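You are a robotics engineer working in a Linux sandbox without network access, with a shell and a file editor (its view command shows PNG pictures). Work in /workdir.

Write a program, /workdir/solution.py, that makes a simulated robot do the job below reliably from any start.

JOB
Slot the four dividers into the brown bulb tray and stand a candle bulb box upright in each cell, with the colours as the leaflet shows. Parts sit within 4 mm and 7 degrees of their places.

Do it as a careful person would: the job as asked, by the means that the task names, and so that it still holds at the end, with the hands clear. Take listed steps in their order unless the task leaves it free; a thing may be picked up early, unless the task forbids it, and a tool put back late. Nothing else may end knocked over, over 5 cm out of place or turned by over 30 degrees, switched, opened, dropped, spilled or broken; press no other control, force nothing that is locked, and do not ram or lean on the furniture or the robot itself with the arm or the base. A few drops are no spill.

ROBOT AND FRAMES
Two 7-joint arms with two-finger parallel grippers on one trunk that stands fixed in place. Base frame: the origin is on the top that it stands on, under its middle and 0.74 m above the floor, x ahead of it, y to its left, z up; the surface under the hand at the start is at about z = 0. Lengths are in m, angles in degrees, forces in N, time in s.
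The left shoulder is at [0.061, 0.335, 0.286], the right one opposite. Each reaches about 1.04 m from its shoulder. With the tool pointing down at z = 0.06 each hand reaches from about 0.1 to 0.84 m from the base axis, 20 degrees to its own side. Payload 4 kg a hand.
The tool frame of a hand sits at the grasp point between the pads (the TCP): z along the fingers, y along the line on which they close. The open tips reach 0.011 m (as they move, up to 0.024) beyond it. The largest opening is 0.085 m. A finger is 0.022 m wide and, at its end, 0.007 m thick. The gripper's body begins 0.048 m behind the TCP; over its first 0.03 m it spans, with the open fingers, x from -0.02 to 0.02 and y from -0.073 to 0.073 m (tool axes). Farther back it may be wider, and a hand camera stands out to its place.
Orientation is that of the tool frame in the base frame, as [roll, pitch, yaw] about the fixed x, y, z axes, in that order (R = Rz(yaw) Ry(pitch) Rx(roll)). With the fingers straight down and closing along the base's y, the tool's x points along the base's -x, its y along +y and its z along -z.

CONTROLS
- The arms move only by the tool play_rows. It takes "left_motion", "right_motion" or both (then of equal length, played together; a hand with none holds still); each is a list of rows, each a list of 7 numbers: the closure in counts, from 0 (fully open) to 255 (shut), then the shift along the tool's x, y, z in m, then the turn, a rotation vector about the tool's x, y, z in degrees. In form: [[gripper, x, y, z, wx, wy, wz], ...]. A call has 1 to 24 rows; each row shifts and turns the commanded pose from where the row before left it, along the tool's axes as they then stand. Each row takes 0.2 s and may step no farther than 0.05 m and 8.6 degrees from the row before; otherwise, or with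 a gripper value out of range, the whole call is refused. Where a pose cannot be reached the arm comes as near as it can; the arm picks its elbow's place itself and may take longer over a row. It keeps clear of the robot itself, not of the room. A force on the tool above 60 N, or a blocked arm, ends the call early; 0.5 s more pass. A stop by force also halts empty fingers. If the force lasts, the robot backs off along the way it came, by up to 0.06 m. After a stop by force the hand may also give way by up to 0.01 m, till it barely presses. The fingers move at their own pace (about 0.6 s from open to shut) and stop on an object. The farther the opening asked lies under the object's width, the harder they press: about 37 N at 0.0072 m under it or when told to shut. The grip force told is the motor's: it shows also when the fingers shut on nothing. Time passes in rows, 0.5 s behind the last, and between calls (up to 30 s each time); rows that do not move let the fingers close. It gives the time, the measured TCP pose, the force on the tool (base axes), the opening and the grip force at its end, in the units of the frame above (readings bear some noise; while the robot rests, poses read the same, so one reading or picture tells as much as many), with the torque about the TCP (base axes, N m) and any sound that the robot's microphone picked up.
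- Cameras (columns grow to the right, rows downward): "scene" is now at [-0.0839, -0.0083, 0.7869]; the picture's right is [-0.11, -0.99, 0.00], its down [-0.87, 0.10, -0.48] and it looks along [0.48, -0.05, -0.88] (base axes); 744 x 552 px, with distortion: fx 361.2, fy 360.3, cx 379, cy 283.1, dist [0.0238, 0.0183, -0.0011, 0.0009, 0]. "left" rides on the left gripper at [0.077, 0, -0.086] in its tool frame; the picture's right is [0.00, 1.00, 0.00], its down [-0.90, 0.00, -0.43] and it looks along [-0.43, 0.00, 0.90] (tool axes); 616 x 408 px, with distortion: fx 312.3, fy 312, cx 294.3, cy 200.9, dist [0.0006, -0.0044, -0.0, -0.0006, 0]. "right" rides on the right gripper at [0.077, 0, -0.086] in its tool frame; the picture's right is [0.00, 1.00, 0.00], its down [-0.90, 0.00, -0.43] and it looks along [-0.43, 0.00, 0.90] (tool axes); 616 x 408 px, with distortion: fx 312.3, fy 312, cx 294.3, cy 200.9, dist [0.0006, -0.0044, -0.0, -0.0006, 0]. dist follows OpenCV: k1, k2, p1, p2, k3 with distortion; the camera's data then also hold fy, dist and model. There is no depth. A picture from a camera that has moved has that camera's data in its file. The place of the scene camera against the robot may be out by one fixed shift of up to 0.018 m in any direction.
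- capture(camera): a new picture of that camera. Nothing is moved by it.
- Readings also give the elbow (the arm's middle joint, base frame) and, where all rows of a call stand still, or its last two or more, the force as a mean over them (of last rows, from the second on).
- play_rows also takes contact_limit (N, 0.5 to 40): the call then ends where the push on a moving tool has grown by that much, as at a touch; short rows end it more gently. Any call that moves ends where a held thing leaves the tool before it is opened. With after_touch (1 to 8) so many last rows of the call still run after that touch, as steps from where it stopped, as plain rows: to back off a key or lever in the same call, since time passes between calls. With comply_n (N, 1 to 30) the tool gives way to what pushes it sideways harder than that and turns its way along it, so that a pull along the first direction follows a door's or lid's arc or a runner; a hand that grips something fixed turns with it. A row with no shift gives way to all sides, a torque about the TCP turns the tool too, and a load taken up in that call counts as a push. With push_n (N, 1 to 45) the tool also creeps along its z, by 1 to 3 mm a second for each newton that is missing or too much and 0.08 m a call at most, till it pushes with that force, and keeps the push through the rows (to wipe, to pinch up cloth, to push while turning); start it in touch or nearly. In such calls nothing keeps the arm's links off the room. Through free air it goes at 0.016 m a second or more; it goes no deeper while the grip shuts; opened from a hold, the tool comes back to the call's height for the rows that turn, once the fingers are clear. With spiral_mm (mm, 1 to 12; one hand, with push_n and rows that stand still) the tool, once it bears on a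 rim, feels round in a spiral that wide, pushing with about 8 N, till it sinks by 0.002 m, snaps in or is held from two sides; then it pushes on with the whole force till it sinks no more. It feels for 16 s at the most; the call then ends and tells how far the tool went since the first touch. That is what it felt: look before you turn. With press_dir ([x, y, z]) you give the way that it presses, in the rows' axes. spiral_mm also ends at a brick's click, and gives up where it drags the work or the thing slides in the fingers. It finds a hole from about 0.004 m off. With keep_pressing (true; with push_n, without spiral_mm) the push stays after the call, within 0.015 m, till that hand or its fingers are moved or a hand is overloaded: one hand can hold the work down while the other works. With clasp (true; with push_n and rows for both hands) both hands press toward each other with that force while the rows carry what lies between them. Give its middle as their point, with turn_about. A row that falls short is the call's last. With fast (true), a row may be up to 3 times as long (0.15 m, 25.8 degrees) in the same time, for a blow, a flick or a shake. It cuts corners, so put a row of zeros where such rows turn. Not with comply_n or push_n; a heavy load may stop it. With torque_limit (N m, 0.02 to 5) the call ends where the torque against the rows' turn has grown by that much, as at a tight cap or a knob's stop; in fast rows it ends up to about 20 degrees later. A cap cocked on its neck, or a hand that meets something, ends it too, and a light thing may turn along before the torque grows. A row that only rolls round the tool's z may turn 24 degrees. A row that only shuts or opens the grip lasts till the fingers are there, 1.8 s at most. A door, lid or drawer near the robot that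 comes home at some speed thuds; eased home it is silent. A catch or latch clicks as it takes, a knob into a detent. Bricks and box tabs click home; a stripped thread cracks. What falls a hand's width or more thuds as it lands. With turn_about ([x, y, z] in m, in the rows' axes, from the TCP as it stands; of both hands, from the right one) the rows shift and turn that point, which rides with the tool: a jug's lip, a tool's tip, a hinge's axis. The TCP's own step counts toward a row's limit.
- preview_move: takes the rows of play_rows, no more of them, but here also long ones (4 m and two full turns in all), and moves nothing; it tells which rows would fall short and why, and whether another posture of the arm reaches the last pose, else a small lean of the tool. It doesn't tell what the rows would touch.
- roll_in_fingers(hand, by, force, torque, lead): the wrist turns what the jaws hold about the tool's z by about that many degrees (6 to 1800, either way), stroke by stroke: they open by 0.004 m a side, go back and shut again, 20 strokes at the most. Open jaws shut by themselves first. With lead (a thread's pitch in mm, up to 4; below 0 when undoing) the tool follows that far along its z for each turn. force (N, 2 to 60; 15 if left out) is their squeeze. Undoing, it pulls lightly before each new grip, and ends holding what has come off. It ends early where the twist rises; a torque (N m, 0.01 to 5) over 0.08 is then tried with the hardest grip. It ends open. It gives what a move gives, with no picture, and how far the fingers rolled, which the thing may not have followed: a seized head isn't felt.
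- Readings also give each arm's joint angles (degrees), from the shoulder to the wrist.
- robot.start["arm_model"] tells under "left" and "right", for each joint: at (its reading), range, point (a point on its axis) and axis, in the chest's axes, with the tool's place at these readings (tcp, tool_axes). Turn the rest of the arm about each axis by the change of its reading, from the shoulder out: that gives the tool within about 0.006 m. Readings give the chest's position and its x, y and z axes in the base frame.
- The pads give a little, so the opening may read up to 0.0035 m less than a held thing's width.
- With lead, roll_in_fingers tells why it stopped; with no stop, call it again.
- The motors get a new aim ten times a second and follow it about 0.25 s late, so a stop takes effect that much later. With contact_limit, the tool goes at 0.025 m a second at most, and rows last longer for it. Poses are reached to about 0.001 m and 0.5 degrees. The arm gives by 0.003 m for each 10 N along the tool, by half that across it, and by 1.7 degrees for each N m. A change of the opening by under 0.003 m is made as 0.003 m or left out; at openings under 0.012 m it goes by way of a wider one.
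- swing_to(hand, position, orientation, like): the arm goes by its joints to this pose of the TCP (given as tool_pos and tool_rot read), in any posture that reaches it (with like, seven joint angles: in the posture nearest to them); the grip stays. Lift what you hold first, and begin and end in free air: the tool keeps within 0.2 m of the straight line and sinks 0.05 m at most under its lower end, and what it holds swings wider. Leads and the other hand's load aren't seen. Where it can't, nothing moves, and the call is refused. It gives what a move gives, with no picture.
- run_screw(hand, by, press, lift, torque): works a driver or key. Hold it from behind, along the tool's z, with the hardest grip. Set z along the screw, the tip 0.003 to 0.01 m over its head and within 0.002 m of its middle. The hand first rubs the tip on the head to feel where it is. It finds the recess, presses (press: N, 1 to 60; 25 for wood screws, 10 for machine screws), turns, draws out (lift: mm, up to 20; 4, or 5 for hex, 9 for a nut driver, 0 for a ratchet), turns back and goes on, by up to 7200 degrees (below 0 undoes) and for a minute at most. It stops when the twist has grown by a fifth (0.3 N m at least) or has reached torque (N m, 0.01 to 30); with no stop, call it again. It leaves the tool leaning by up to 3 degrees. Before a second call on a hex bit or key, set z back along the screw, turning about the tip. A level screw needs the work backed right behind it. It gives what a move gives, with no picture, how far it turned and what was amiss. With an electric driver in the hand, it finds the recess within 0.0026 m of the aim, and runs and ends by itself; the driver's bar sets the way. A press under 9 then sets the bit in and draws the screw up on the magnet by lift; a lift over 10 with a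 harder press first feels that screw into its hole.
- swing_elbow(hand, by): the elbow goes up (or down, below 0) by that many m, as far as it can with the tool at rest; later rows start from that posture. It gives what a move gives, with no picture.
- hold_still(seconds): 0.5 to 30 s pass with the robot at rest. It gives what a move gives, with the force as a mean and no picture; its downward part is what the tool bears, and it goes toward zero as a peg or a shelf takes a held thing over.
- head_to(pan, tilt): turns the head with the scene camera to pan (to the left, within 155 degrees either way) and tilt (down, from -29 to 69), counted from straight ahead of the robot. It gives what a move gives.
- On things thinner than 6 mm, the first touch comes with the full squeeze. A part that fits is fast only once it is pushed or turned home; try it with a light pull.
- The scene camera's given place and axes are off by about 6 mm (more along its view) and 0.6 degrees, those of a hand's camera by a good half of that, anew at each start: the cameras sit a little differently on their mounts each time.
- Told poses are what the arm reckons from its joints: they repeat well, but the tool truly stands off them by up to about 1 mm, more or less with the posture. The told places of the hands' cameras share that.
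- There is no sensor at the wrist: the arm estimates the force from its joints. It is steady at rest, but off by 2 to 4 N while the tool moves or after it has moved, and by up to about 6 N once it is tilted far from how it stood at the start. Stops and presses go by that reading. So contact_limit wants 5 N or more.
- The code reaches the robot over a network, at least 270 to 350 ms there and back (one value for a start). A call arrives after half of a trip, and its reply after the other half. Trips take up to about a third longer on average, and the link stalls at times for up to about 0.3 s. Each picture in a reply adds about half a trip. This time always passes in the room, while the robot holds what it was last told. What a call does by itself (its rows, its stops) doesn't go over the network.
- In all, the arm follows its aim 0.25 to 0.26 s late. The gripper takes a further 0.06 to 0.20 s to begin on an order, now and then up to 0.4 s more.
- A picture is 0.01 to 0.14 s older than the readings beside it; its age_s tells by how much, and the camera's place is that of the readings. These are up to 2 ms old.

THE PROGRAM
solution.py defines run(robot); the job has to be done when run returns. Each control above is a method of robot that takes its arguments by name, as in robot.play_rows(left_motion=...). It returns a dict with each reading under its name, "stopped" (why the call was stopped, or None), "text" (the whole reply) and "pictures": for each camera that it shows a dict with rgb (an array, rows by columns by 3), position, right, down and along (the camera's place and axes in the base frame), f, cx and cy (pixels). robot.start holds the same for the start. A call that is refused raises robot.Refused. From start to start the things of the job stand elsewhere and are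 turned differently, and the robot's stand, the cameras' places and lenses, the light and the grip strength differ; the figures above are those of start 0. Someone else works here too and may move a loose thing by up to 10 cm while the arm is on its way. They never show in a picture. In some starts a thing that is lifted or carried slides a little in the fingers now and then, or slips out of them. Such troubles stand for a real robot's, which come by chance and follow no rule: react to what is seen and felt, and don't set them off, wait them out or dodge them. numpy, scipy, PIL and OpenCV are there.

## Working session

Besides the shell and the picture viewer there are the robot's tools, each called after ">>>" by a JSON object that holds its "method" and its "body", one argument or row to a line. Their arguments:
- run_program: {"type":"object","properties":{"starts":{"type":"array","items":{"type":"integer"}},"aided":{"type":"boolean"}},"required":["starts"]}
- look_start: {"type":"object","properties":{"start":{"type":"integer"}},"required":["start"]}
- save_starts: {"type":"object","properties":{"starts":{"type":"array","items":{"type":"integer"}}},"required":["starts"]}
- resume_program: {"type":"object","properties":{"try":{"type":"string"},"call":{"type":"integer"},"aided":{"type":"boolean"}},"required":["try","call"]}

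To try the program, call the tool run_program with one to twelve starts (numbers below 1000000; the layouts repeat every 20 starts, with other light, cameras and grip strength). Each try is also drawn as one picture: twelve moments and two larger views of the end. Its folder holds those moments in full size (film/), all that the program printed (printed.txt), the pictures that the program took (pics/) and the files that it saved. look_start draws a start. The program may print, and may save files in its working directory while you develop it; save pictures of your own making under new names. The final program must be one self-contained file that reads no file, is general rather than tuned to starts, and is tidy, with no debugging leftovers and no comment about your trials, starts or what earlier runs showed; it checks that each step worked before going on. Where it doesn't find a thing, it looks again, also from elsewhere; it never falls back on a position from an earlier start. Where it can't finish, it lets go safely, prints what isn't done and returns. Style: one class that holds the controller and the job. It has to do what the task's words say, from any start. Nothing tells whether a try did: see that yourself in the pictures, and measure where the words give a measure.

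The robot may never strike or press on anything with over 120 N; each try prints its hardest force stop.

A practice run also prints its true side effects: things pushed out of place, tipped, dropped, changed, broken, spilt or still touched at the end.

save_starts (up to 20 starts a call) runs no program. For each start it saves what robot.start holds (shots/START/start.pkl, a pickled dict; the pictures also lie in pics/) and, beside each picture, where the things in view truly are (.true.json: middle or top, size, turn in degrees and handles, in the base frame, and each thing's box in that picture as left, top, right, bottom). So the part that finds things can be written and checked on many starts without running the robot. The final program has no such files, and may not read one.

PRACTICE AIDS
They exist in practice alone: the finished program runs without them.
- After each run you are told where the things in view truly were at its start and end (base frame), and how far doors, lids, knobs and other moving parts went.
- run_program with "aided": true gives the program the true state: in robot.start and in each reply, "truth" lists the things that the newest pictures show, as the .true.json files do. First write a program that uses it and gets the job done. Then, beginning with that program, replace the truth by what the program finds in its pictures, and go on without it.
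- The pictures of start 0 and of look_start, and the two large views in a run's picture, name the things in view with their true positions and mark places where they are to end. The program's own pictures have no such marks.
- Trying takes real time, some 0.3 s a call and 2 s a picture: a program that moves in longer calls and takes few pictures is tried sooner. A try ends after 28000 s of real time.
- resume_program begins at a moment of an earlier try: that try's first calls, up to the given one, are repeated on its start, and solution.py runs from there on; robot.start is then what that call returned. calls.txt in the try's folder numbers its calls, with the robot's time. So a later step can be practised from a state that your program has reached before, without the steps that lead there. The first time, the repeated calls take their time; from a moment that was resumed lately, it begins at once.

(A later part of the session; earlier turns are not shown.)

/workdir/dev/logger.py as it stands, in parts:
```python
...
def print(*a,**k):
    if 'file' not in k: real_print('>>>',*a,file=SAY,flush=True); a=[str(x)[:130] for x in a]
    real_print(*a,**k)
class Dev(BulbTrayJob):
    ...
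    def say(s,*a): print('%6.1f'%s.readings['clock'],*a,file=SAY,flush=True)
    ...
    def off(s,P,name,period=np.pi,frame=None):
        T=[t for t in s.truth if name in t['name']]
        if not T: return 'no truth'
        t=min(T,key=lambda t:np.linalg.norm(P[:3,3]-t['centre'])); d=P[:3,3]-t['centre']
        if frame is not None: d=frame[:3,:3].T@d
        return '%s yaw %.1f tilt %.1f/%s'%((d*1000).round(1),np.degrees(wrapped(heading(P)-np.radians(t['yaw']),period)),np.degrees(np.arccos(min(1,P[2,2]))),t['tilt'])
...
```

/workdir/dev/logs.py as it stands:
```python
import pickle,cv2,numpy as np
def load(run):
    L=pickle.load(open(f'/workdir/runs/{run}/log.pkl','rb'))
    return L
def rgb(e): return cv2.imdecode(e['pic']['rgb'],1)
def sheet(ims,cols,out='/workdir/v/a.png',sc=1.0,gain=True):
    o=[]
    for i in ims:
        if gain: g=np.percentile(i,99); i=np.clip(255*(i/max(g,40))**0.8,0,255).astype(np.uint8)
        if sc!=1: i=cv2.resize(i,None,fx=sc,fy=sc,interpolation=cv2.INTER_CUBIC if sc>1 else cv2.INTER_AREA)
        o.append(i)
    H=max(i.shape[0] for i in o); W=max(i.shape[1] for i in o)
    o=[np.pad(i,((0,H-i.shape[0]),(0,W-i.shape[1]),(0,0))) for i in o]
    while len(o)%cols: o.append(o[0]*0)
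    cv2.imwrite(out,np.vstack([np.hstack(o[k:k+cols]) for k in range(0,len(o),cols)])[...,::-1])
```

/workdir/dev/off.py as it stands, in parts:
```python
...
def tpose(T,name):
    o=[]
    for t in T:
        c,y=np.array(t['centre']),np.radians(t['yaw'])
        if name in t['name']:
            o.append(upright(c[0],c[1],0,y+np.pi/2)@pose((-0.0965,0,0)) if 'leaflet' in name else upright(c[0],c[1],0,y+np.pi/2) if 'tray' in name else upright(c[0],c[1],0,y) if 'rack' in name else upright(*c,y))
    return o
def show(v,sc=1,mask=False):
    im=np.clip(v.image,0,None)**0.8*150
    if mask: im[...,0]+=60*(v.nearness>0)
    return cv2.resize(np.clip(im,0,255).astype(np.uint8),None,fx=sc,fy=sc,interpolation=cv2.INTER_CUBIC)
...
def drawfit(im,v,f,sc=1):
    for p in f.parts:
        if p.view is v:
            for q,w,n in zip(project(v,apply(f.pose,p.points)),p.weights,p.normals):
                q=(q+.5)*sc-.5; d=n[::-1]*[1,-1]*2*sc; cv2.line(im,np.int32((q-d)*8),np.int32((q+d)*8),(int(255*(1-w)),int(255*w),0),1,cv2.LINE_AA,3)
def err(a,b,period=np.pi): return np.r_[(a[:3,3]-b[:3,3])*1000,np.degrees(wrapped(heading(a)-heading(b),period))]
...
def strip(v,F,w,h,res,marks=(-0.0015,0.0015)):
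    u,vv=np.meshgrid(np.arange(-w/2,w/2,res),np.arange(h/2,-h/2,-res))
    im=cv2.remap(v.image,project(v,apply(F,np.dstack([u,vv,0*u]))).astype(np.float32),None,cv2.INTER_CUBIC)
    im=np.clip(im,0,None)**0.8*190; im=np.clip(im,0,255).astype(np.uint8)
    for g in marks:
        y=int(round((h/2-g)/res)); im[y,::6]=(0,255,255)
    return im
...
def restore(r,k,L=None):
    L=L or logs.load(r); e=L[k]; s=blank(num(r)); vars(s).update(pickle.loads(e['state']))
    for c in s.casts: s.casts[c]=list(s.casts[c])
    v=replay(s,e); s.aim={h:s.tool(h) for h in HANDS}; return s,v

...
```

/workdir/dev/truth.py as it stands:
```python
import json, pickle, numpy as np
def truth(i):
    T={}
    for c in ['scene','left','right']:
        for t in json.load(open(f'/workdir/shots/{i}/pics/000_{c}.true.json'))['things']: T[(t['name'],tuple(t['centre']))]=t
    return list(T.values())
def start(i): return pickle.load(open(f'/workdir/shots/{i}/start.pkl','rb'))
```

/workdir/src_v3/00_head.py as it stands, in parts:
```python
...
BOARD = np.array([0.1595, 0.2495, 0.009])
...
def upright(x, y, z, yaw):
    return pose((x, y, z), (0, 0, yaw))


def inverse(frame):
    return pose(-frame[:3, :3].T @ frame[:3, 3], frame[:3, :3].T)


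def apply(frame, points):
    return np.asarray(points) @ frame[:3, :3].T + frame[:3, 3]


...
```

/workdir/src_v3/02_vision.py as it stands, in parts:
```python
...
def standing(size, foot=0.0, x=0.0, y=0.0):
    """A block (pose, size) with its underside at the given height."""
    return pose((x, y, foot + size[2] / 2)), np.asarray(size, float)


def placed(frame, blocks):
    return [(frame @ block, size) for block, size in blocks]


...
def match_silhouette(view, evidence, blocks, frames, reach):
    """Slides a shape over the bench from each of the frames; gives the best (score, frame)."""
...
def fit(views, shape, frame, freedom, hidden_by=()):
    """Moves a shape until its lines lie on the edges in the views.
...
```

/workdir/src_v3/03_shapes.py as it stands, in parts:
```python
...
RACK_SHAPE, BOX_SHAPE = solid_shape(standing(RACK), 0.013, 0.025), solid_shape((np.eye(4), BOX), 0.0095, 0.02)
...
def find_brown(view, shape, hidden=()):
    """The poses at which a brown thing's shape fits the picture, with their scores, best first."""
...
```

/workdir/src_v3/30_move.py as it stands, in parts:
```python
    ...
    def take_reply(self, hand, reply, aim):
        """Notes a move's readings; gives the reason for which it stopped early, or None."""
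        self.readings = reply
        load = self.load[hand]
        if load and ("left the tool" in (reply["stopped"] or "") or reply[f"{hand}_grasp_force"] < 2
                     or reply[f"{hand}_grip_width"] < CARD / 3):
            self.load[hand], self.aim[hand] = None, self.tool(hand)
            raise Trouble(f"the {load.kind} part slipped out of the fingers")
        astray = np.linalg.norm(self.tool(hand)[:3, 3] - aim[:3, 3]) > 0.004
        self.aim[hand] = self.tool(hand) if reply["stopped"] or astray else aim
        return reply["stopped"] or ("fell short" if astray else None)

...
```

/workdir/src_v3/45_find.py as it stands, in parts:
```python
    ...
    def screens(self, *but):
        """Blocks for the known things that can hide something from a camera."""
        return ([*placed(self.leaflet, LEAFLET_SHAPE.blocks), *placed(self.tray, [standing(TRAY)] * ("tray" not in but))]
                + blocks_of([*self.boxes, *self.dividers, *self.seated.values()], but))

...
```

>>> {"method": "run_program", "body": {
  "starts": [60,61,62,64,66,67],
  "aided": true
}}

```text
start 60: the program ran to its end; ended at 301 s after 141 calls; force stops 0; side effects: none; picture: runs/020_start60/film.png
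truly, at the start (base frame, m): long divider middle [0.363, 0.2, 0.039], turned -110.0 degrees; short divider middle [0.251, 0.241, 0.039], turned -110.0 degrees; short divider middle [0.288, 0.227, 0.039], turned -110.0 degrees; short divider middle [0.326, 0.214, 0.039], turned -110.0 degrees; green candle bulb box middle [0.438, -0.342, 0.05], turned 166.0 degrees; blue candle bulb box middle [0.267, -0.37, 0.05], turned 9.0 degrees; blue candle bulb box middle [0.351, -0.308, 0.05], turned 167.0 degrees; orange candle bulb box middle [0.173, -0.401, 0.05], turned -64.0 degrees; orange candle bulb box middle [0.389, -0.446, 0.05], turned 60.0 degrees; blue candle bulb box middle [0.382, -0.208, 0.05], turned 157.0 degrees; blue candle bulb box middle [0.268, -0.248, 0.05], turned 179.0 degrees; green candle bulb box middle [0.192, -0.044, 0.05], turned 156.0 degrees; bulb tray leaflet middle [0.552, 0.051, 0.133], turned -91.0 degrees; brown bulb tray middle [0.34, -0.005, 0.04], turned -90.0 degrees; divider rack middle [0.307, 0.221, 0.013], turned -110.0 degrees; grip shell middle [0.465, 0.474, 0.009], turned 0.0 degrees
truly, at the end (base frame, m): long divider middle [0.355, 0.203, 0.028], turned -109.0 degrees; short divider middle [0.25, 0.242, 0.039], turned -110.0 degrees; short divider middle [0.288, 0.228, 0.039], turned -110.0 degrees; short divider middle [0.325, 0.214, 0.039], turned -110.0 degrees; green candle bulb box middle [0.438, -0.342, 0.05], turned 166.0 degrees; blue candle bulb box middle [0.267, -0.37, 0.05], turned 9.0 degrees; blue candle bulb box middle [0.351, -0.308, 0.05], turned 167.0 degrees; orange candle bulb box middle [0.173, -0.401, 0.05], turned -64.0 degrees; orange candle bulb box middle [0.389, -0.446, 0.05], turned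 60.0 degrees; blue candle bulb box middle [0.382, -0.208, 0.05], turned 157.0 degrees; blue candle bulb box middle [0.268, -0.248, 0.05], turned 179.0 degrees; green candle bulb box middle [0.192, -0.044, 0.05], turned 156.0 degrees; blue tape roll middle [0.262, 0.485, 0.024], turned -90.0 degrees; black thumb nut middle [0.357, 0.481, 0.008], turned -90.0 degrees; divider rack middle [0.307, 0.221, 0.013], turned -110.0 degrees; grip shell middle [0.465, 0.474, 0.009], turned 0.0 degrees
Trying again: DROPPED
Trying again: the divider rack is not in sight
Trying again: the divider rack is not in sight
Trying again: the divider rack is not in sight
Trying again: the divider rack is not in sight
Stopped: the divider rack is not in sight. Not done: long divider, middle divider, left divider, right divider, box 1 of the back 
cpu 23 pictures 51 clock 300.7

start 61: the program ran to its end; ended at 400 s after 152 calls; force stops 0; side effects: none; picture: runs/020_start61/film.png
truly, at the start (base frame, m): long divider middle [0.411, 0.227, 0.039], turned -100.0 degrees; short divider middle [0.293, 0.249, 0.039], turned -100.0 degrees; short divider middle [0.333, 0.242, 0.039], turned -100.0 degrees; short divider middle [0.372, 0.235, 0.039], turned -100.0 degrees; green candle bulb box middle [0.205, -0.125, 0.05], turned -84.0 degrees; blue candle bulb box middle [0.397, 0.057, 0.05], turned 75.0 degrees; blue candle bulb box middle [0.229, -0.331, 0.05], turned -25.0 degrees; orange candle bulb box middle [0.138, -0.268, 0.05], turned 45.0 degrees; orange candle bulb box middle [0.042, -0.092, 0.05], turned -54.0 degrees; blue candle bulb box middle [0.371, -0.121, 0.05], turned -103.0 degrees; blue candle bulb box middle [0.519, -0.24, 0.05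], turned -177.0 degrees; green candle bulb box middle [0.34, -0.267, 0.05], turned -6.0 degrees; bulb tray leaflet middle [0.559, 0.054, 0.133], turned -92.0 degrees; divider rack middle [0.352, 0.238, 0.013], turned -100.0 degrees; brown bulb tray middle [0.29, 0.045, 0.04], turned -90.0 degrees
truly, at the end (base frame, m): long divider middle [0.441, 0.221, 0.02], turned -99.0 degrees; short divider middle [0.293, 0.249, 0.039], turned -100.0 degrees; short divider middle [0.332, 0.242, 0.039], turned -100.0 degrees; short divider middle [0.372, 0.235, 0.039], turned -100.0 degrees; green candle bulb box middle [0.205, -0.125, 0.05], turned -84.0 degrees; blue candle bulb box middle [0.397, 0.057, 0.05], turned 75.0 degrees; blue candle bulb box middle [0.229, -0.331, 0.05], turned -25.0 degrees; orange candle bulb box middle [0.138, -0.268, 0.05], turned 45.0 degrees; orange candle bulb box middle [0.042, -0.092, 0.05], turned -54.0 degrees; blue candle bulb box middle [0.371, -0.121, 0.05], turned -103.0 degrees; blue candle bulb box middle [0.519, -0.24, 0.05], turned -177.0 degrees; green candle bulb box middle [0.34, -0.267, 0.05], turned -6.0 degrees; divider rack middle [0.352, 0.238, 0.013], turned -100.0 degrees; black thumb nut middle [0.307, 0.531, 0.008], turned -90.0 degrees; blue tape roll middle [0.212, 0.535, 0.024], turned -90.0 degrees; grip shell middle [0.415, 0.524, 0.009], turned 0.0 degrees
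Trying again: DROPPED
Trying again: no long divider can be taken
Trying again: no long divider can be taken
Trying again: no long divider can be taken
Trying again: no long divider can be taken
Stopped: no long divider can be taken. Not done: long divider, middle divider, left divider, right divider, box 1 of the back row,
cpu 54 pictures 55 clock 399.5

start 62: the program ran to its end; ended at 328 s after 124 calls; force stops 0; side effects: none; picture: runs/020_start62/film.png
truly, at the start (base frame, m): long divider middle [0.313, 0.149, 0.039], turned -75.0 degrees; short divider middle [0.197, 0.118, 0.039], turned -75.0 degrees; short divider middle [0.236, 0.128, 0.039], turned -75.0 degrees; short divider middle [0.274, 0.138, 0.039], turned -75.0 degrees; green candle bulb box middle [0.315, -0.373, 0.05], turned -21.0 degrees; blue candle bulb box middle [0.086, -0.216, 0.05], turned -22.0 degrees; blue candle bulb box middle [0.277, -0.273, 0.05], turned 77.0 degrees; orange candle bulb box middle [0.503, -0.342, 0.05], turned 168.0 degrees; orange candle bulb box middle [0.142, -0.41, 0.05], turned -165.0 degrees; blue candle bulb box middle [0.343, -0.307, 0.05], turned 167.0 degrees; blue candle bulb box middle [0.441, -0.55, 0.05], turned -14.0 degrees; green candle bulb box middle [0.154, -0.161, 0.05], turned -109.0 degrees; bulb tray leaflet middle [0.511, -0.028, 0.133], turned -95.0 degrees; brown bulb tray middle [0.29, -0.105, 0.04], turned -90.0 degrees; divider rack middle [0.255, 0.133, 0.013], turned -75.0 degrees
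truly, at the end (base frame, m): long divider middle [0.29, -0.105, 0.042], turned -90.0 degrees; short divider middle [0.197, 0.118, 0.039], turned -75.0 degrees; short divider middle [0.235, 0.128, 0.039], turned -75.0 degrees; short divider middle [0.274, 0.138, 0.039], turned -75.0 degrees; green candle bulb box middle [0.315, -0.373, 0.05], turned -21.0 degrees; blue candle bulb box middle [0.086, -0.216, 0.05], turned -22.0 degrees; blue candle bulb box middle [0.277, -0.273, 0.05], turned 77.0 degrees; orange candle bulb box middle [0.503, -0.342, 0.05], turned 168.0 degrees; orange candle bulb box middle [0.142, -0.41, 0.05], turned -165.0 degrees; blue candle bulb box middle [0.343, -0.307, 0.05], turned 167.0 degrees; blue candle bulb box middle [0.441, -0.55, 0.05], turned -14.0 degrees; green candle bulb box middle [0.154, -0.161, 0.05], turned -109.0 degrees; black thumb nut middle [0.307, 0.381, 0.008], turned -90.0 degrees; blue tape roll middle [0.212, 0.385, 0.024], turned -90.0 degrees; black thumb nut middle [0.307, 0.448, 0.008], turned -90.0 degrees; grip shell middle [0.415, 0.374, 0.009], turned 0.0 degrees
Trying again: DROPPED
Done: the dividers and the boxes are in the tray.
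cpu 33 pictures 37 clock 327.1

start 64: the program ran to its end; ended at 219 s after 89 calls; force stops 0; side effects: none; picture: runs/020_start64/film.png
truly, at the start (base frame, m): long divider middle [0.283, 0.263, 0.039], turned -87.0 degrees; short divider middle [0.163, 0.256, 0.039], turned -87.0 degrees; short divider middle [0.203, 0.259, 0.039], turned -87.0 degrees; short divider middle [0.243, 0.261, 0.039], turned -87.0 degrees; blue candle bulb box middle [0.304, -0.226, 0.05], turned -99.0 degrees; blue candle bulb box middle [0.233, -0.032, 0.05], turned -33.0 degrees; orange candle bulb box middle [0.22, -0.174, 0.05], turned 173.0 degrees; orange candle bulb box middle [0.508, -0.235, 0.05], turned -34.0 degrees; blue candle bulb box middle [0.375, -0.286, 0.05], turned 132.0 degrees; blue candle bulb box middle [0.398, -0.367, 0.05], turned -144.0 degrees; green candle bulb box middle [0.442, -0.056, 0.05], turned -84.0 degrees; brown bulb tray middle [0.34, -0.005, 0.04], turned -90.0 degrees; grip shell middle [0.465, 0.474, 0.009], turned 0.0 degrees; black thumb nut middle [0.357, 0.481, 0.008], turned -90.0 degrees; divider rack middle [0.223, 0.26, 0.013], turned -87.0 degrees; blue tape roll middle [0.262, 0.485, 0.024], turned -90.0 degrees
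truly, at the end (base frame, m): long divider middle [0.34, -0.003, 0.042], turned 90.0 degrees; short divider middle [0.155, 0.257, 0.039], turned -87.0 degrees; short divider middle [0.195, 0.258, 0.039], turned -87.0 degrees; short divider middle [0.235, 0.26, 0.039], turned -87.0 degrees; green candle bulb box middle [0.13, -0.423, 0.05], turned 112.0 degrees; blue candle bulb box middle [0.304, -0.226, 0.05], turned -99.0 degrees; blue candle bulb box middle [0.233, -0.032, 0.05], turned -33.0 degrees; orange candle bulb box middle [0.22, -0.174, 0.05], turned 173.0 degrees; orange candle bulb box middle [0.508, -0.235, 0.05], turned -34.0 degrees; blue candle bulb box middle [0.375, -0.286, 0.05], turned 132.0 degrees; blue candle bulb box middle [0.398, -0.367, 0.05], turned -144.0 degrees; green candle bulb box middle [0.442, -0.056, 0.05], turned -84.0 degrees; blue tape roll middle [0.262, 0.485, 0.024], turned -90.0 degrees; black thumb nut middle [0.357, 0.481, 0.008], turned -90.0 degrees; divider rack middle [0.217, 0.259, 0.013], turned -87.0 degrees; grip shell middle [0.465, 0.474, 0.009], turned 0.0 degrees
Trying again: DROPPED
Done: the dividers and the boxes are in the tray.
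cpu 26 pictures 30 clock 218.3

start 66: the program ran to its end; ended at 268 s after 108 calls; force stops 0; side effects: none; picture: runs/020_start66/film.png
truly, at the start (base frame, m): long divider middle [0.362, 0.216, 0.039], turned -58.0 degrees; short divider middle [0.26, 0.153, 0.039], turned -58.0 degrees; short divider middle [0.294, 0.174, 0.039], turned -58.0 degrees; short divider middle [0.328, 0.195, 0.039], turned -58.0 degrees; green candle bulb box middle [0.307, -0.329, 0.05], turned 2.0 degrees; blue candle bulb box middle [0.503, -0.266, 0.05], turned 35.0 degrees; blue candle bulb box middle [0.183, -0.39, 0.05], turned 4.0 degrees; orange candle bulb box middle [0.388, -0.202, 0.05], turned -10.0 degrees; orange candle bulb box middle [0.294, -0.498, 0.05], turned -59.0 degrees; blue candle bulb box middle [0.511, -0.344, 0.05], turned 58.0 degrees; blue candle bulb box middle [0.185, -0.115, 0.05], turned -66.0 degrees; green candle bulb box middle [0.187, 0.013, 0.05], turned 173.0 degrees; bulb tray leaflet middle [0.608, -0.011, 0.133], turned -91.0 degrees; brown bulb tray middle [0.34, -0.055, 0.04], turned -90.0 degrees; divider rack middle [0.311, 0.185, 0.013], turned -58.0 degrees
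truly, at the end (base frame, m): long divider middle [0.339, -0.056, 0.042], turned 90.0 degrees; short divider middle [0.26, 0.153, 0.039], turned -58.0 degrees; short divider middle [0.294, 0.174, 0.039], turned -58.0 degrees; short divider middle [0.326, 0.194, 0.039], turned -58.0 degrees; green candle bulb box middle [0.307, -0.329, 0.05], turned 2.0 degrees; blue candle bulb box middle [0.503, -0.266, 0.05], turned 35.0 degrees; blue candle bulb box middle [0.183, -0.39, 0.05], turned 4.0 degrees; orange candle bulb box middle [0.388, -0.202, 0.05], turned -10.0 degrees; orange candle bulb box middle [0.294, -0.498, 0.05], turned -59.0 degrees; blue candle bulb box middle [0.511, -0.344, 0.05], turned 58.0 degrees; blue candle bulb box middle [0.185, -0.115, 0.05], turned -66.0 degrees; green candle bulb box middle [0.187, 0.013, 0.05], turned 173.0 degrees; blue tape roll middle [0.262, 0.435, 0.024], turned -90.0 degrees; black thumb nut middle [0.357, 0.431, 0.008], turned -90.0 degrees; black thumb nut middle [0.357, 0.498, 0.008], turned -90.0 degrees; grip shell middle [0.465, 0.424, 0.009], turned 0.0 degrees
Trying again: DROPPED
Done: the dividers and the boxes are in the tray.
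cpu 25 pictures 33 clock 267.3

start 67: the program ran to its end; ended at 536 s after 226 calls; force stops 0; side effects: none; picture: runs/020_start67/film.png
truly, at the start (base frame, m): long divider middle [0.381, 0.182, 0.039], turned -68.0 degrees; short divider middle [0.27, 0.136, 0.039], turned -68.0 degrees; short divider middle [0.307, 0.151, 0.039], turned -68.0 degrees; short divider middle [0.344, 0.167, 0.039], turned -68.0 degrees; green candle bulb box middle [0.42, -0.291, 0.05], turned 36.0 degrees; blue candle bulb box middle [0.25, -0.274, 0.05], turned -15.0 degrees; blue candle bulb box middle [0.172, -0.077, 0.05], turned 85.0 degrees; orange candle bulb box middle [0.458, -0.053, 0.05], turned 111.0 degrees; orange candle bulb box middle [0.412, -0.401, 0.05], turned -167.0 degrees; blue candle bulb box middle [0.341, -0.32, 0.05], turned -55.0 degrees; blue candle bulb box middle [0.391, -0.52, 0.05], turned 6.0 degrees; divider rack middle [0.325, 0.159, 0.013], turned -68.0 degrees; bulb tray leaflet middle [0.608, -0.069, 0.133], turned -88.0 degrees; brown bulb tray middle [0.34, -0.105, 0.04], turned -90.0 degrees; grip shell middle [0.465, 0.374, 0.009], turned 0.0 degrees; black thumb nut middle [0.357, 0.381, 0.008], turned -90.0 degrees
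truly, at the end (base frame, m): long divider middle [0.479, 0.236, 0.002], turned -66.0 degrees; short divider middle [0.27, 0.136, 0.039], turned -68.0 degrees; short divider middle [0.307, 0.151, 0.039], turned -68.0 degrees; short divider middle [0.344, 0.166, 0.039], turned -68.0 degrees; green candle bulb box middle [0.42, -0.291, 0.05], turned 36.0 degrees; blue candle bulb box middle [0.25, -0.274, 0.05], turned -15.0 degrees; blue candle bulb box middle [0.172, -0.077, 0.05], turned 85.0 degrees; orange candle bulb box middle [0.458, -0.053, 0.05], turned 111.0 degrees; orange candle bulb box middle [0.412, -0.401, 0.05], turned -167.0 degrees; blue candle bulb box middle [0.341, -0.32, 0.05], turned -55.0 degrees; blue candle bulb box middle [0.391, -0.52, 0.05], turned 6.0 degrees; green candle bulb box middle [0.117, -0.442, 0.05], turned 34.0 degrees; blue tape roll middle [0.262, 0.385, 0.024], turned -90.0 degrees; black thumb nut middle [0.357, 0.381, 0.008], turned -90.0 degrees; black thumb nut middle [0.357, 0.448, 0.008], turned -90.0 degrees; grip shell middle [0.465, 0.374, 0.009], turned 0.0 degrees
Trying again: DROPPED
Trying again: the fingers did not close on the fallen divider
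Trying again: the left hand has no clear way for what it holds
Trying again: the left hand has no clear way for what it holds
Trying again: the left hand has no clear way for what it holds
Stopped: the fingers did not close on the fallen divider. Not done: long divider, middle divider, left divider, right divider, box
cpu 51 pictures 56 clock 535.9
```

```bash
cd /workdir; for i in 60 61 62 64 66 67; do echo == $i; sed -n '/NOTE/,$p' runs/020_start$i/say.txt | grep -v "^>>> Trying again: DROP" | cut -c1-170 | head -$([ $i = 67 ] && echo 26 || echo 13); done
```

```text
== 60
 148.6 NOTE drop long [([-0.001, -0.051, 0.028], 90)]
>>> Trying again: the divider rack is not in sight
>>> Trying again: the divider rack is not in sight
>>> Trying again: the divider rack is not in sight
>>> Trying again: the divider rack is not in sight
>>> Stopped: the divider rack is not in sight. Not done: long divider, middle divider, left divider, right divider, box 1 of the back row, box 2 of the back row, box 3 of
>>> cpu 23 pictures 51 clock 300.7
== 61
 150.9 NOTE drop long [([-0.001, -0.091, 0.02], 130)]
 192.0   fallen search 4 []
 206.1   fallen search 2 []
 206.1 rack [0.3 0.6 0. ] yaw -0.4 tilt 0.0/0 [('short', '[0.2 1.4 0.2] yaw -0.3 tilt 3.7/0'), ('short', '[ 0.7 -0.4  0. ] yaw -0.5 tilt 0.3/0'), ('short', '[ 0.9 -0.5 -0
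 245.1   fallen search 4 []
>>> Trying again: no long divider can be taken
 275.3   fallen search 2 [('long', 0.43, '[ 0.3  1.  -0.8] yaw -0.4 tilt 130.2/130')]
 275.3 rack [0.6 0.1 0. ] yaw -0.5 tilt 0.0/0 [('long', '[ 1.  -0.5  0.6] yaw -0.4 tilt 130.2/130'), ('short', '[-1.2  1.2  0.2] yaw -0.4 tilt 3.8/0'), ('short', '[-1.1  
>>> Trying again: no long divider can be taken
 311.7   fallen search 2 [('long', 0.41, '[ 0.3  0.7 -0.8] yaw -0.4 tilt 130.6/130')]
 311.7 rack [-8.1  2.   0. ] yaw -0.5 tilt 0.0/0 [('long', '[ 0.8 -0.5  0.6] yaw -0.4 tilt 130.6/130'), ('short', '[-1.3  1.9 -0.7] yaw -0.7 tilt 4.7/0'), ('short', '[-1.
>>> Trying again: no long divider can be taken
 348.1   fallen search 2 [('long', 0.4, '[ 0.3  0.8 -0.2] yaw -0.4 tilt 130.3/130')]
== 62
 162.7 NOTE drop long [([-0.148, 0.05, 0.03], 98)]
 189.3   fallen search 2 []
 219.5   fallen search 4 [('long', 0.39, '[-0.7  4.6 -3.4] yaw 1.7 tilt 95.1/98')]
 219.5 rack [-0.4  0.4  0. ] yaw -0.6 tilt 0.0/0 [('long', '[ 4.5 -3.6  0.2] yaw 1.7 tilt 95.1/98'), ('short', '[-0. -0.  0.] yaw -0.5 tilt 0.0/0'), ('short', '[0.4 0.3 0
 231.6    locate [ 0.2 -5.   1. ] yaw -0.1 tilt 94.7/98 # 30
 235.6    locate [ 0.6 -5.   1. ] yaw -0.3 tilt 93.8/98 # 31
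 244.7    pinch 0.0580 0.058 20.5 tip z 0.0053
 247.1  pick left long [0.27 0.29] lean 90 gap 0.017 [-0.6 -1.   5. ] yaw -0.3 tilt 93.8/98 F 20.1 # 31
 259.1    locate [-1.4 -4.1  2.2] yaw -5.2 tilt 47.3/49 # 32
 278.2  pick right long [ 0.38 -0.05] lean 0 gap 0.033 [-1.4  4.1 -2.2] yaw -5.2 tilt 47.3/49 F 36.6 # 32
 289.8    tray [-0.3  0.5 -0. ] yaw -0.0 tilt 0.0/0  card [-0.4  0.5  1.5] yaw -0.3 tilt 0.1/2
 295.8    lowered to 4.3
 319.6    tray [-0.5  0.3 -0. ] yaw -0.2 tilt 0.0/0 
== 64
 147.2 NOTE drop long [([0.001, 0.058, 0.039], 6)]
 160.5 rack [0.2 0.  0. ] yaw 0.3 tilt 0.0/0 [('short', '[-0.3  0.4  0. ] yaw 0.1 tilt 0.1/0'), ('short', '[ 0.5  0.4 -0. ] yaw 0.4 tilt 0.2/0'), ('short', '[-0.3 -1.2  0
 182.3  pick left long [0.28 0.26] lean 15 gap 0.008 [-0.5  3.   0.3] yaw -0.1 tilt 0.0/6 F 20.4 # 25
 192.4    tray [ 0.3  2.  -0. ] yaw -0.0 tilt 0.0/0  card [ 0.2  0.  -0.6] yaw 0.1 tilt 0.3/0
 198.1    lowered to 6.1
 211.8    tray [-0.2 -0.  -0. ] yaw -0.1 tilt 0.0/0 
 211.8    check long divider [ 0.3 -0.2] [-0.2 -1.  -0. ] yaw -0.1 tilt 0.0/0
>>> Done: the dividers and the boxes are in the tray.
>>> cpu 26 pictures 30 clock 218.3
== 66
 153.4 NOTE drop long [([-0.001, 0.05, 0.028], 90), ([0.0, 0.018, 0.039], 6)]
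 176.1   fallen search 2 [('long', 0.64, '[ 0.  -0.1 -0.7] yaw 0.6 tilt 88.7/90')]
 176.1 rack [-0.  -0.1  0. ] yaw -0.0 tilt 0.0/0 [('long', '[ 0.1 -0.7  0. ] yaw 0.6 tilt 88.7/90'), ('short', '[ 0.5 -0.1 -0. ] yaw 0.1 tilt 0.9/0'), ('short', '[ 0.3 -0
 187.1    locate [0.5 0.1 0.4] yaw 0.4 tilt 90.4/90 # 26
 190.5    locate [0.4 0.  0.6] yaw 0.4 tilt 90.5/90 # 27
 198.9    pinch 0.0580 0.0581 18.1 tip z 0.0181
 201.3  pick left long [0.35 0.21] lean 90 gap 0.011 [ 0.4  0.6 -0. ] yaw 0.4 tilt 90.5/90 F 17.5 # 27
 204.8    locate [-0.7  0.6  1.2] yaw 0.4 tilt 46.1/45 # 28
 223.5  pick right long [0.35 0.17] lean 0 gap 0.036 [-0.7 -0.6 -1.2] yaw 0.4 tilt 46.1/45 F 17.9 # 28
 230.8    tray [-0.6 -0.5  0. ] yaw -0.1 tilt 0.0/0  card [-0.2  0.4  1.4] yaw 0.4 tilt 0.1/0
 260.2    tray [ 0.  -0.4  0. ] yaw 0.3 tilt 0.0/0 
 260.2    check long divider [-0.5 -0.4] [1.  0.6 0. ] yaw 0.3 tilt 0.0/0
>>> Done: the dividers and the boxes are in the tray.
== 67
 152.1 NOTE drop long [([0.001, 0.096, 0.017], 56)]
 183.3   fallen search 2 [('long', 0.61, '[-1.7  0.5 -0.6] yaw 0.0 tilt 56.1/56')]
 183.3 rack [-0.5  0.1  0. ] yaw 0.1 tilt 0.0/0 [('long', '[-1.1 -1.2  0.8] yaw 0.0 tilt 56.1/56'), ('short', '[-1.1 -0.5 -0. ] yaw 0.3 tilt 0.1/0'), ('short', '[-1.  -0.
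 195.6    locate [-0.5 -1.2  1.2] yaw -0.1 tilt 56.5/56 # 26
 199.3    locate [-0.5 -1.   1.5] yaw -0.0 tilt 56.3/56 # 27
 205.9    stop stopped in row 12 (left hand): the force on the tool changed by as much as was asked; the  [0.39 0.26 0.02] [0.9, -0.6, 1.5]
 214.3    stop stopped in row 9 (left hand): the force on the tool changed by as much as was asked; the c [0.39 0.26 0.02] [0.6, -1.0, 0.6]
 223.2    stop stopped in row 12 (left hand): the force on the tool changed by as much as was asked; the  [0.39 0.26 0.02] [-0.5, -1.1, 2.4]
 228.9    pinch 0.0498 0.0595 0.0 tip z 0.0023
 230.7  pick left long [0.41 0.19] lean 56 gap 0.003 [-0.5  1.8 -0. ] yaw -0.0 tilt 56.3/56 F 0.0 # 27
>>> Trying again: the fingers did not close on the fallen divider
 255.4   fallen search 2 [('long', 0.61, '[-1.8  0.2 -1.2] yaw 0.2 tilt 61.8/61')]
 255.4 rack [-0.5  0.6  0. ] yaw -0.1 tilt 0.0/0 [('long', '[-0.9 -1.8  0.9] yaw 0.2 tilt 61.8/61'), ('short', '[-0.8 -1.  -0. ] yaw -0.2 tilt 1.3/0'), ('short', '[-0.7 -
 267.1    locate [-0.5 -1.3  1.3] yaw 0.0 tilt 61.9/61 # 33
 270.8    locate [-0.3 -1.2  1.3] yaw 0.1 tilt 62.1/61 # 34
 277.1    stop stopped in row 11 (left hand): the force on the tool changed by as much as was asked; the  [0.39 0.26 0.02] [0.1, -0.5, 2.3]
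 278.1 SLIPPED stopped in row 2 (left hand): the held t [0.3927, 0.2626, 0.0213] from None
 285.6    stop stopped in row 11 (left hand): the force on the tool changed by as much as was asked; the  [0.39 0.26 0.02] [1.2, 0.0, 1.4]
 286.7 SLIPPED stopped in row 2 (left hand): the held t [0.392, 0.2619, 0.0233] from None
 295.1    stop stopped in row 12 (left hand): the force on the tool changed by as much as was asked; the  [0.39 0.26 0.02] [0.6, 0.3, 2.6]
 297.8    pinch 0.0525 0.0516 20.1 tip z -0.0012
 300.2  pick left long [0.42 0.2 ] lean 62 gap 0.003 [-0.3  1.7  0.5] yaw 0.1 tilt 62.1/61 F 19.8 # 34
>>> Trying again: the left hand has no clear way for what it holds
 338.4   fallen search 2 [('long', 0.6, '[-0.9  0.2 -0.1] yaw 0.2 tilt 61.5/61')]
 338.4 rack [-0.5  0.7  0. ] yaw 0.0 tilt 0.0/0 [('long', '[-0.5 -0.5  0.6] yaw 0.2 tilt 61.5/61'), ('short', '[-0.9 -0.8 -0. ] yaw -0.0 tilt 1.1/0'), ('short', '[-1.  -0
 350.5    locate [ 0.1 -0.7  1. ] yaw -0.0 tilt 61.9/61 # 40
```

```bash
cd /workdir; grep -H "SLIPPED" runs/0{10,11,12,13,14,15,16,17,18}*/say.txt | grep -v "from None" | cut -c1-150; ls runs | grep -E "^01[0-3]" | wc -l; cat dev/t6.py | head -40
```

```text
runs/013_start30/say.txt: 152.1 SLIPPED stopped in row 5 (left hand): the held t [0.3185, 0.3257, 0.155] from [0.32 0.33 0.04]
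runs/014_start41/say.txt: 138.7 SLIPPED stopped in row 6 (left hand): the held t [0.4111, 0.2268, 0.1855] from [0.41 0.23 0.04]
runs/017_start42/say.txt: 148.6 SLIPPED stopped in row 5 (left hand): the held t [0.313, 0.1488, 0.1613] from [0.31 0.15 0.04]
runs/018_start42/say.txt: 548.6 SLIPPED stopped in row 6 (left hand): the held t [0.2046, 0.1145, 0.2066] from [0.2  0.12 0.06]
runs/018_start43/say.txt: 204.6 SLIPPED stopped in row 5 (left hand): the held t [0.3489, 0.1309, 0.1836] from [0.35 0.13 0.06]
runs/018_start43/say.txt: 364.2 SLIPPED stopped in row 5 (left hand): the held t [0.2376, 0.1006, 0.1663] from [0.24 0.1  0.04]
runs/018_start43/say.txt: 810.9 SLIPPED stopped in row 5 (left hand): the held t [0.1808, -0.04, 0.0255] from [ 0.16 -0.02  0.  ]
32
exec(open('/workdir/dev/off.py').read())
import os,sys
R={}
for d in sorted(glob.glob('/workdir/runs/01[1-4]*')): R[num(os.path.basename(d))%20]=os.path.basename(d)
for lay in eval(sys.argv[1]):
    if lay not in R: print(lay,'none'); continue
    r=R[lay]; L=logs.load(r); k=[k for k,e in enumerate(L) if e['tag'].startswith('pick_up')][0]
    s,v=restore(r,k,L); s.swing=make.__globals__['fake_swing'](s); s.grip=lambda h,o:s.opening.__setitem__(h,o)
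    D=sorted(s.dividers,key=lambda d:apply(inverse(s.rack),d.pose[:3,3])[1]); o=[]
    for i,d in enumerate(D):
      for side in (-1,1):
        end=not 0<=i+side<4
        for case in (['end','bench'] if end else ['lean','flat']):
            if d.kind=='long' and case=='flat': continue
            if case=='lean' and D[i+side].kind=='long': continue
            y,z,t={'lean':(0.019,0.044,49),'flat':(0.03,0.028,90),'end':(0.035,0.017,124),'bench':(0.065,0.0015,90)}[case]
            P=s.rack@pose((0,RACK_SLOTS[i]+side*y,z),(-side*np.radians(t),0,0))
            if P[2,1]<0: P=P@upright(0,0,0,np.pi)
            f=Record(kind=d.kind,size=d.size,pose=P)
            s.dividers=[f]+[e for j,e in enumerate(D) if j!=i and (d.kind=='long' or e.kind=='short') and not(case=='flat' and j==i+side)]
            res='X'
            for h in HANDS:
                s.park(h); p=s.plan_pinch(h,f)
                if p: res=h[0]+'%.0f'%(p.gap*1000)+('R' if d.kind=='short' and (p.grasp[2,0]>0 or p.grasp[2,2]<-0.2) else ''); break
            o.append(d.kind[0]+case[:2]+':'+res)
    print(lay,*o,flush=True)grep: runs/010*/say.txt: No such file or directory
```

```bash
cd /workdir; cat > /tmp/s.py <<'EOF'
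exec(open('/workdir/dev/off.py').read())
for r in ['011_start2','011_start9','012_start7','013_start30','014_start41','017_start42','018_start42','018_start43']:
    L=logs.load(r); txt=open(f'/workdir/runs/{r}/say.txt').read().split('\n')
    for i,l in enumerate(txt):
        if 'slipped out' in l:
            t=float([m for m in txt[:i] if m[:6].strip().replace('.','').isdigit()][-1][:6])
            E=[e for e in L if e['read']['clock']>t+1 and e['cam']=='left' and any('rack' in u['name'] for u in e['truth'])][:1]
            for e in E:
                R=tpose(e['truth'],'rack')[0]
                print(r,t,l[18:32],[(u['name'][0],(apply(inverse(R),u['centre'])*1000).round().tolist(),u['tilt']) for u in e['truth'] if ' divider' in u['name'] and (u['tilt']>3 or u['centre'][2]>0.045)])
EOF
python3 /tmp/s.py
```

```text
011_start9 578.2 the short part [('l', [220.0, -53.0, 49.0], 8), ('s', [219.0, -52.0, 49.0], 10), ('s', [-10.0, 23.0, 39.0], 6)]
013_start30 153.7 the long part  []
017_start42 150.2 the long part  []
018_start42 550.6 the short part [('s', [17.0, -115.0, 2.0], 90)]
018_start43 206.3 the long part  [('l', [0.0, 56.0, 55.0], 0)]
018_start43 366.0 the short part [('s', [0.0, 16.0, 55.0], 0)]
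```

```bash
cd /workdir; cat > /tmp/s.py <<'EOF'
exec(open('/workdir/dev/off.py').read())
ims=[]
for r in ['020_start60','020_start61']:
  L=logs.load(r); n=0
  for k,e in enumerate(L):
    if k<20 or not e['tag'].startswith('find_rack') or n>4: continue
    s,v=restore(r,k,L); T=tpose(e['truth'],'rack'); n+=1
    if not T: continue
    T=T[0]
    if e['cam']=='scene':
        hidden = s.screens() + placed(s.tray, [standing(BOARD + 0.02)])
        print(r,k,'scene',[(round(a,2),err(f,T).round().tolist()) for a,f in find_brown(v,RACK_SHAPE,hidden)[:3]])
    else:
        f=fit([v],RACK_SHAPE,T,(0.004,0.004,0,0,0,0.05),s.screens()); print(r,k,'from truth',round(f.support,2),f.count,err(f.pose,T).round(1))
        for ev in (v.colours['brown'],np.maximum(v.colours['brown'],0.5*v.colours['card'])):
            st=match_silhouette(v,ev,RACK_SHAPE.blocks,[T@upright(0,0,0,y) for y in np.linspace(-.2,.2,7)],0.04)[1]; g=fit([v],RACK_SHAPE,st,(0.004,0.004,0,0,0,0.05),s.screens()); print('    match',err(st,T).round(1),round(g.support,2),err(g.pose,T).round(1))
        if len(ims)<1 or (r[-1]=='1' and len(ims)<2): im=show(v); drawfit(im,v,f); ims.append(im)
logs.sheet(ims,2,gain=False)
EOF
python3 /tmp/s.py
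```

```text
020_start60 21 scene [(0.7, [-4.0, 4.0, 0.0, -2.0]), (0.46, [69.0, 511.0, 0.0, 20.0])]
020_start60 22 from truth 0.44 48 [0.2 0.1 0.  0.1]
    match [-18.4   6.6   0.    0. ] 0.27 [-20.5   7.6   0.   -0.3]
    match [-0.8  0.3  0.   0. ] 0.44 [0.2 0.1 0.  0.1]
020_start60 24 scene [(0.69, [-3.0, 0.0, 0.0, -2.0]), (0.43, [67.0, 509.0, 0.0, 20.0])]
020_start60 25 from truth 0.45 48 [0.5 0.2 0.  0.2]
    match [-24.1   8.9   0.    0. ] 0.32 [-26.5  10.    0.    0.1]
    match [-0.8  0.3  0.   0. ] 0.45 [0.5 0.2 0.  0.2]
020_start61 21 scene [(0.8, [0.0, 0.0, 0.0, 2.0])]
020_start61 22 from truth 0.51 48 [ 0.3  0.4  0.  -0.4]
    match [-5.1  1.6  0.   0. ] 0.48 [-6.4  1.8  0.  -0.2]
    match [-1.6  1.1  0.   0. ] 0.51 [ 0.3  0.4  0.  -0.5]
020_start61 35 scene [(0.8, [0.0, 0.0, 0.0, 2.0])]
020_start61 36 from truth 0.52 48 [ 0.6  0.3  0.  -0.5]
    match [0. 0. 0. 0.] 0.52 [ 0.6  0.3  0.  -0.5]
    match [-0.8  1.   0.   0. ] 0.52 [ 0.6  0.3  0.  -0.5]
020_start61 40 scene [(0.81, [0.0, 0.0, 0.0, 2.0])]
```

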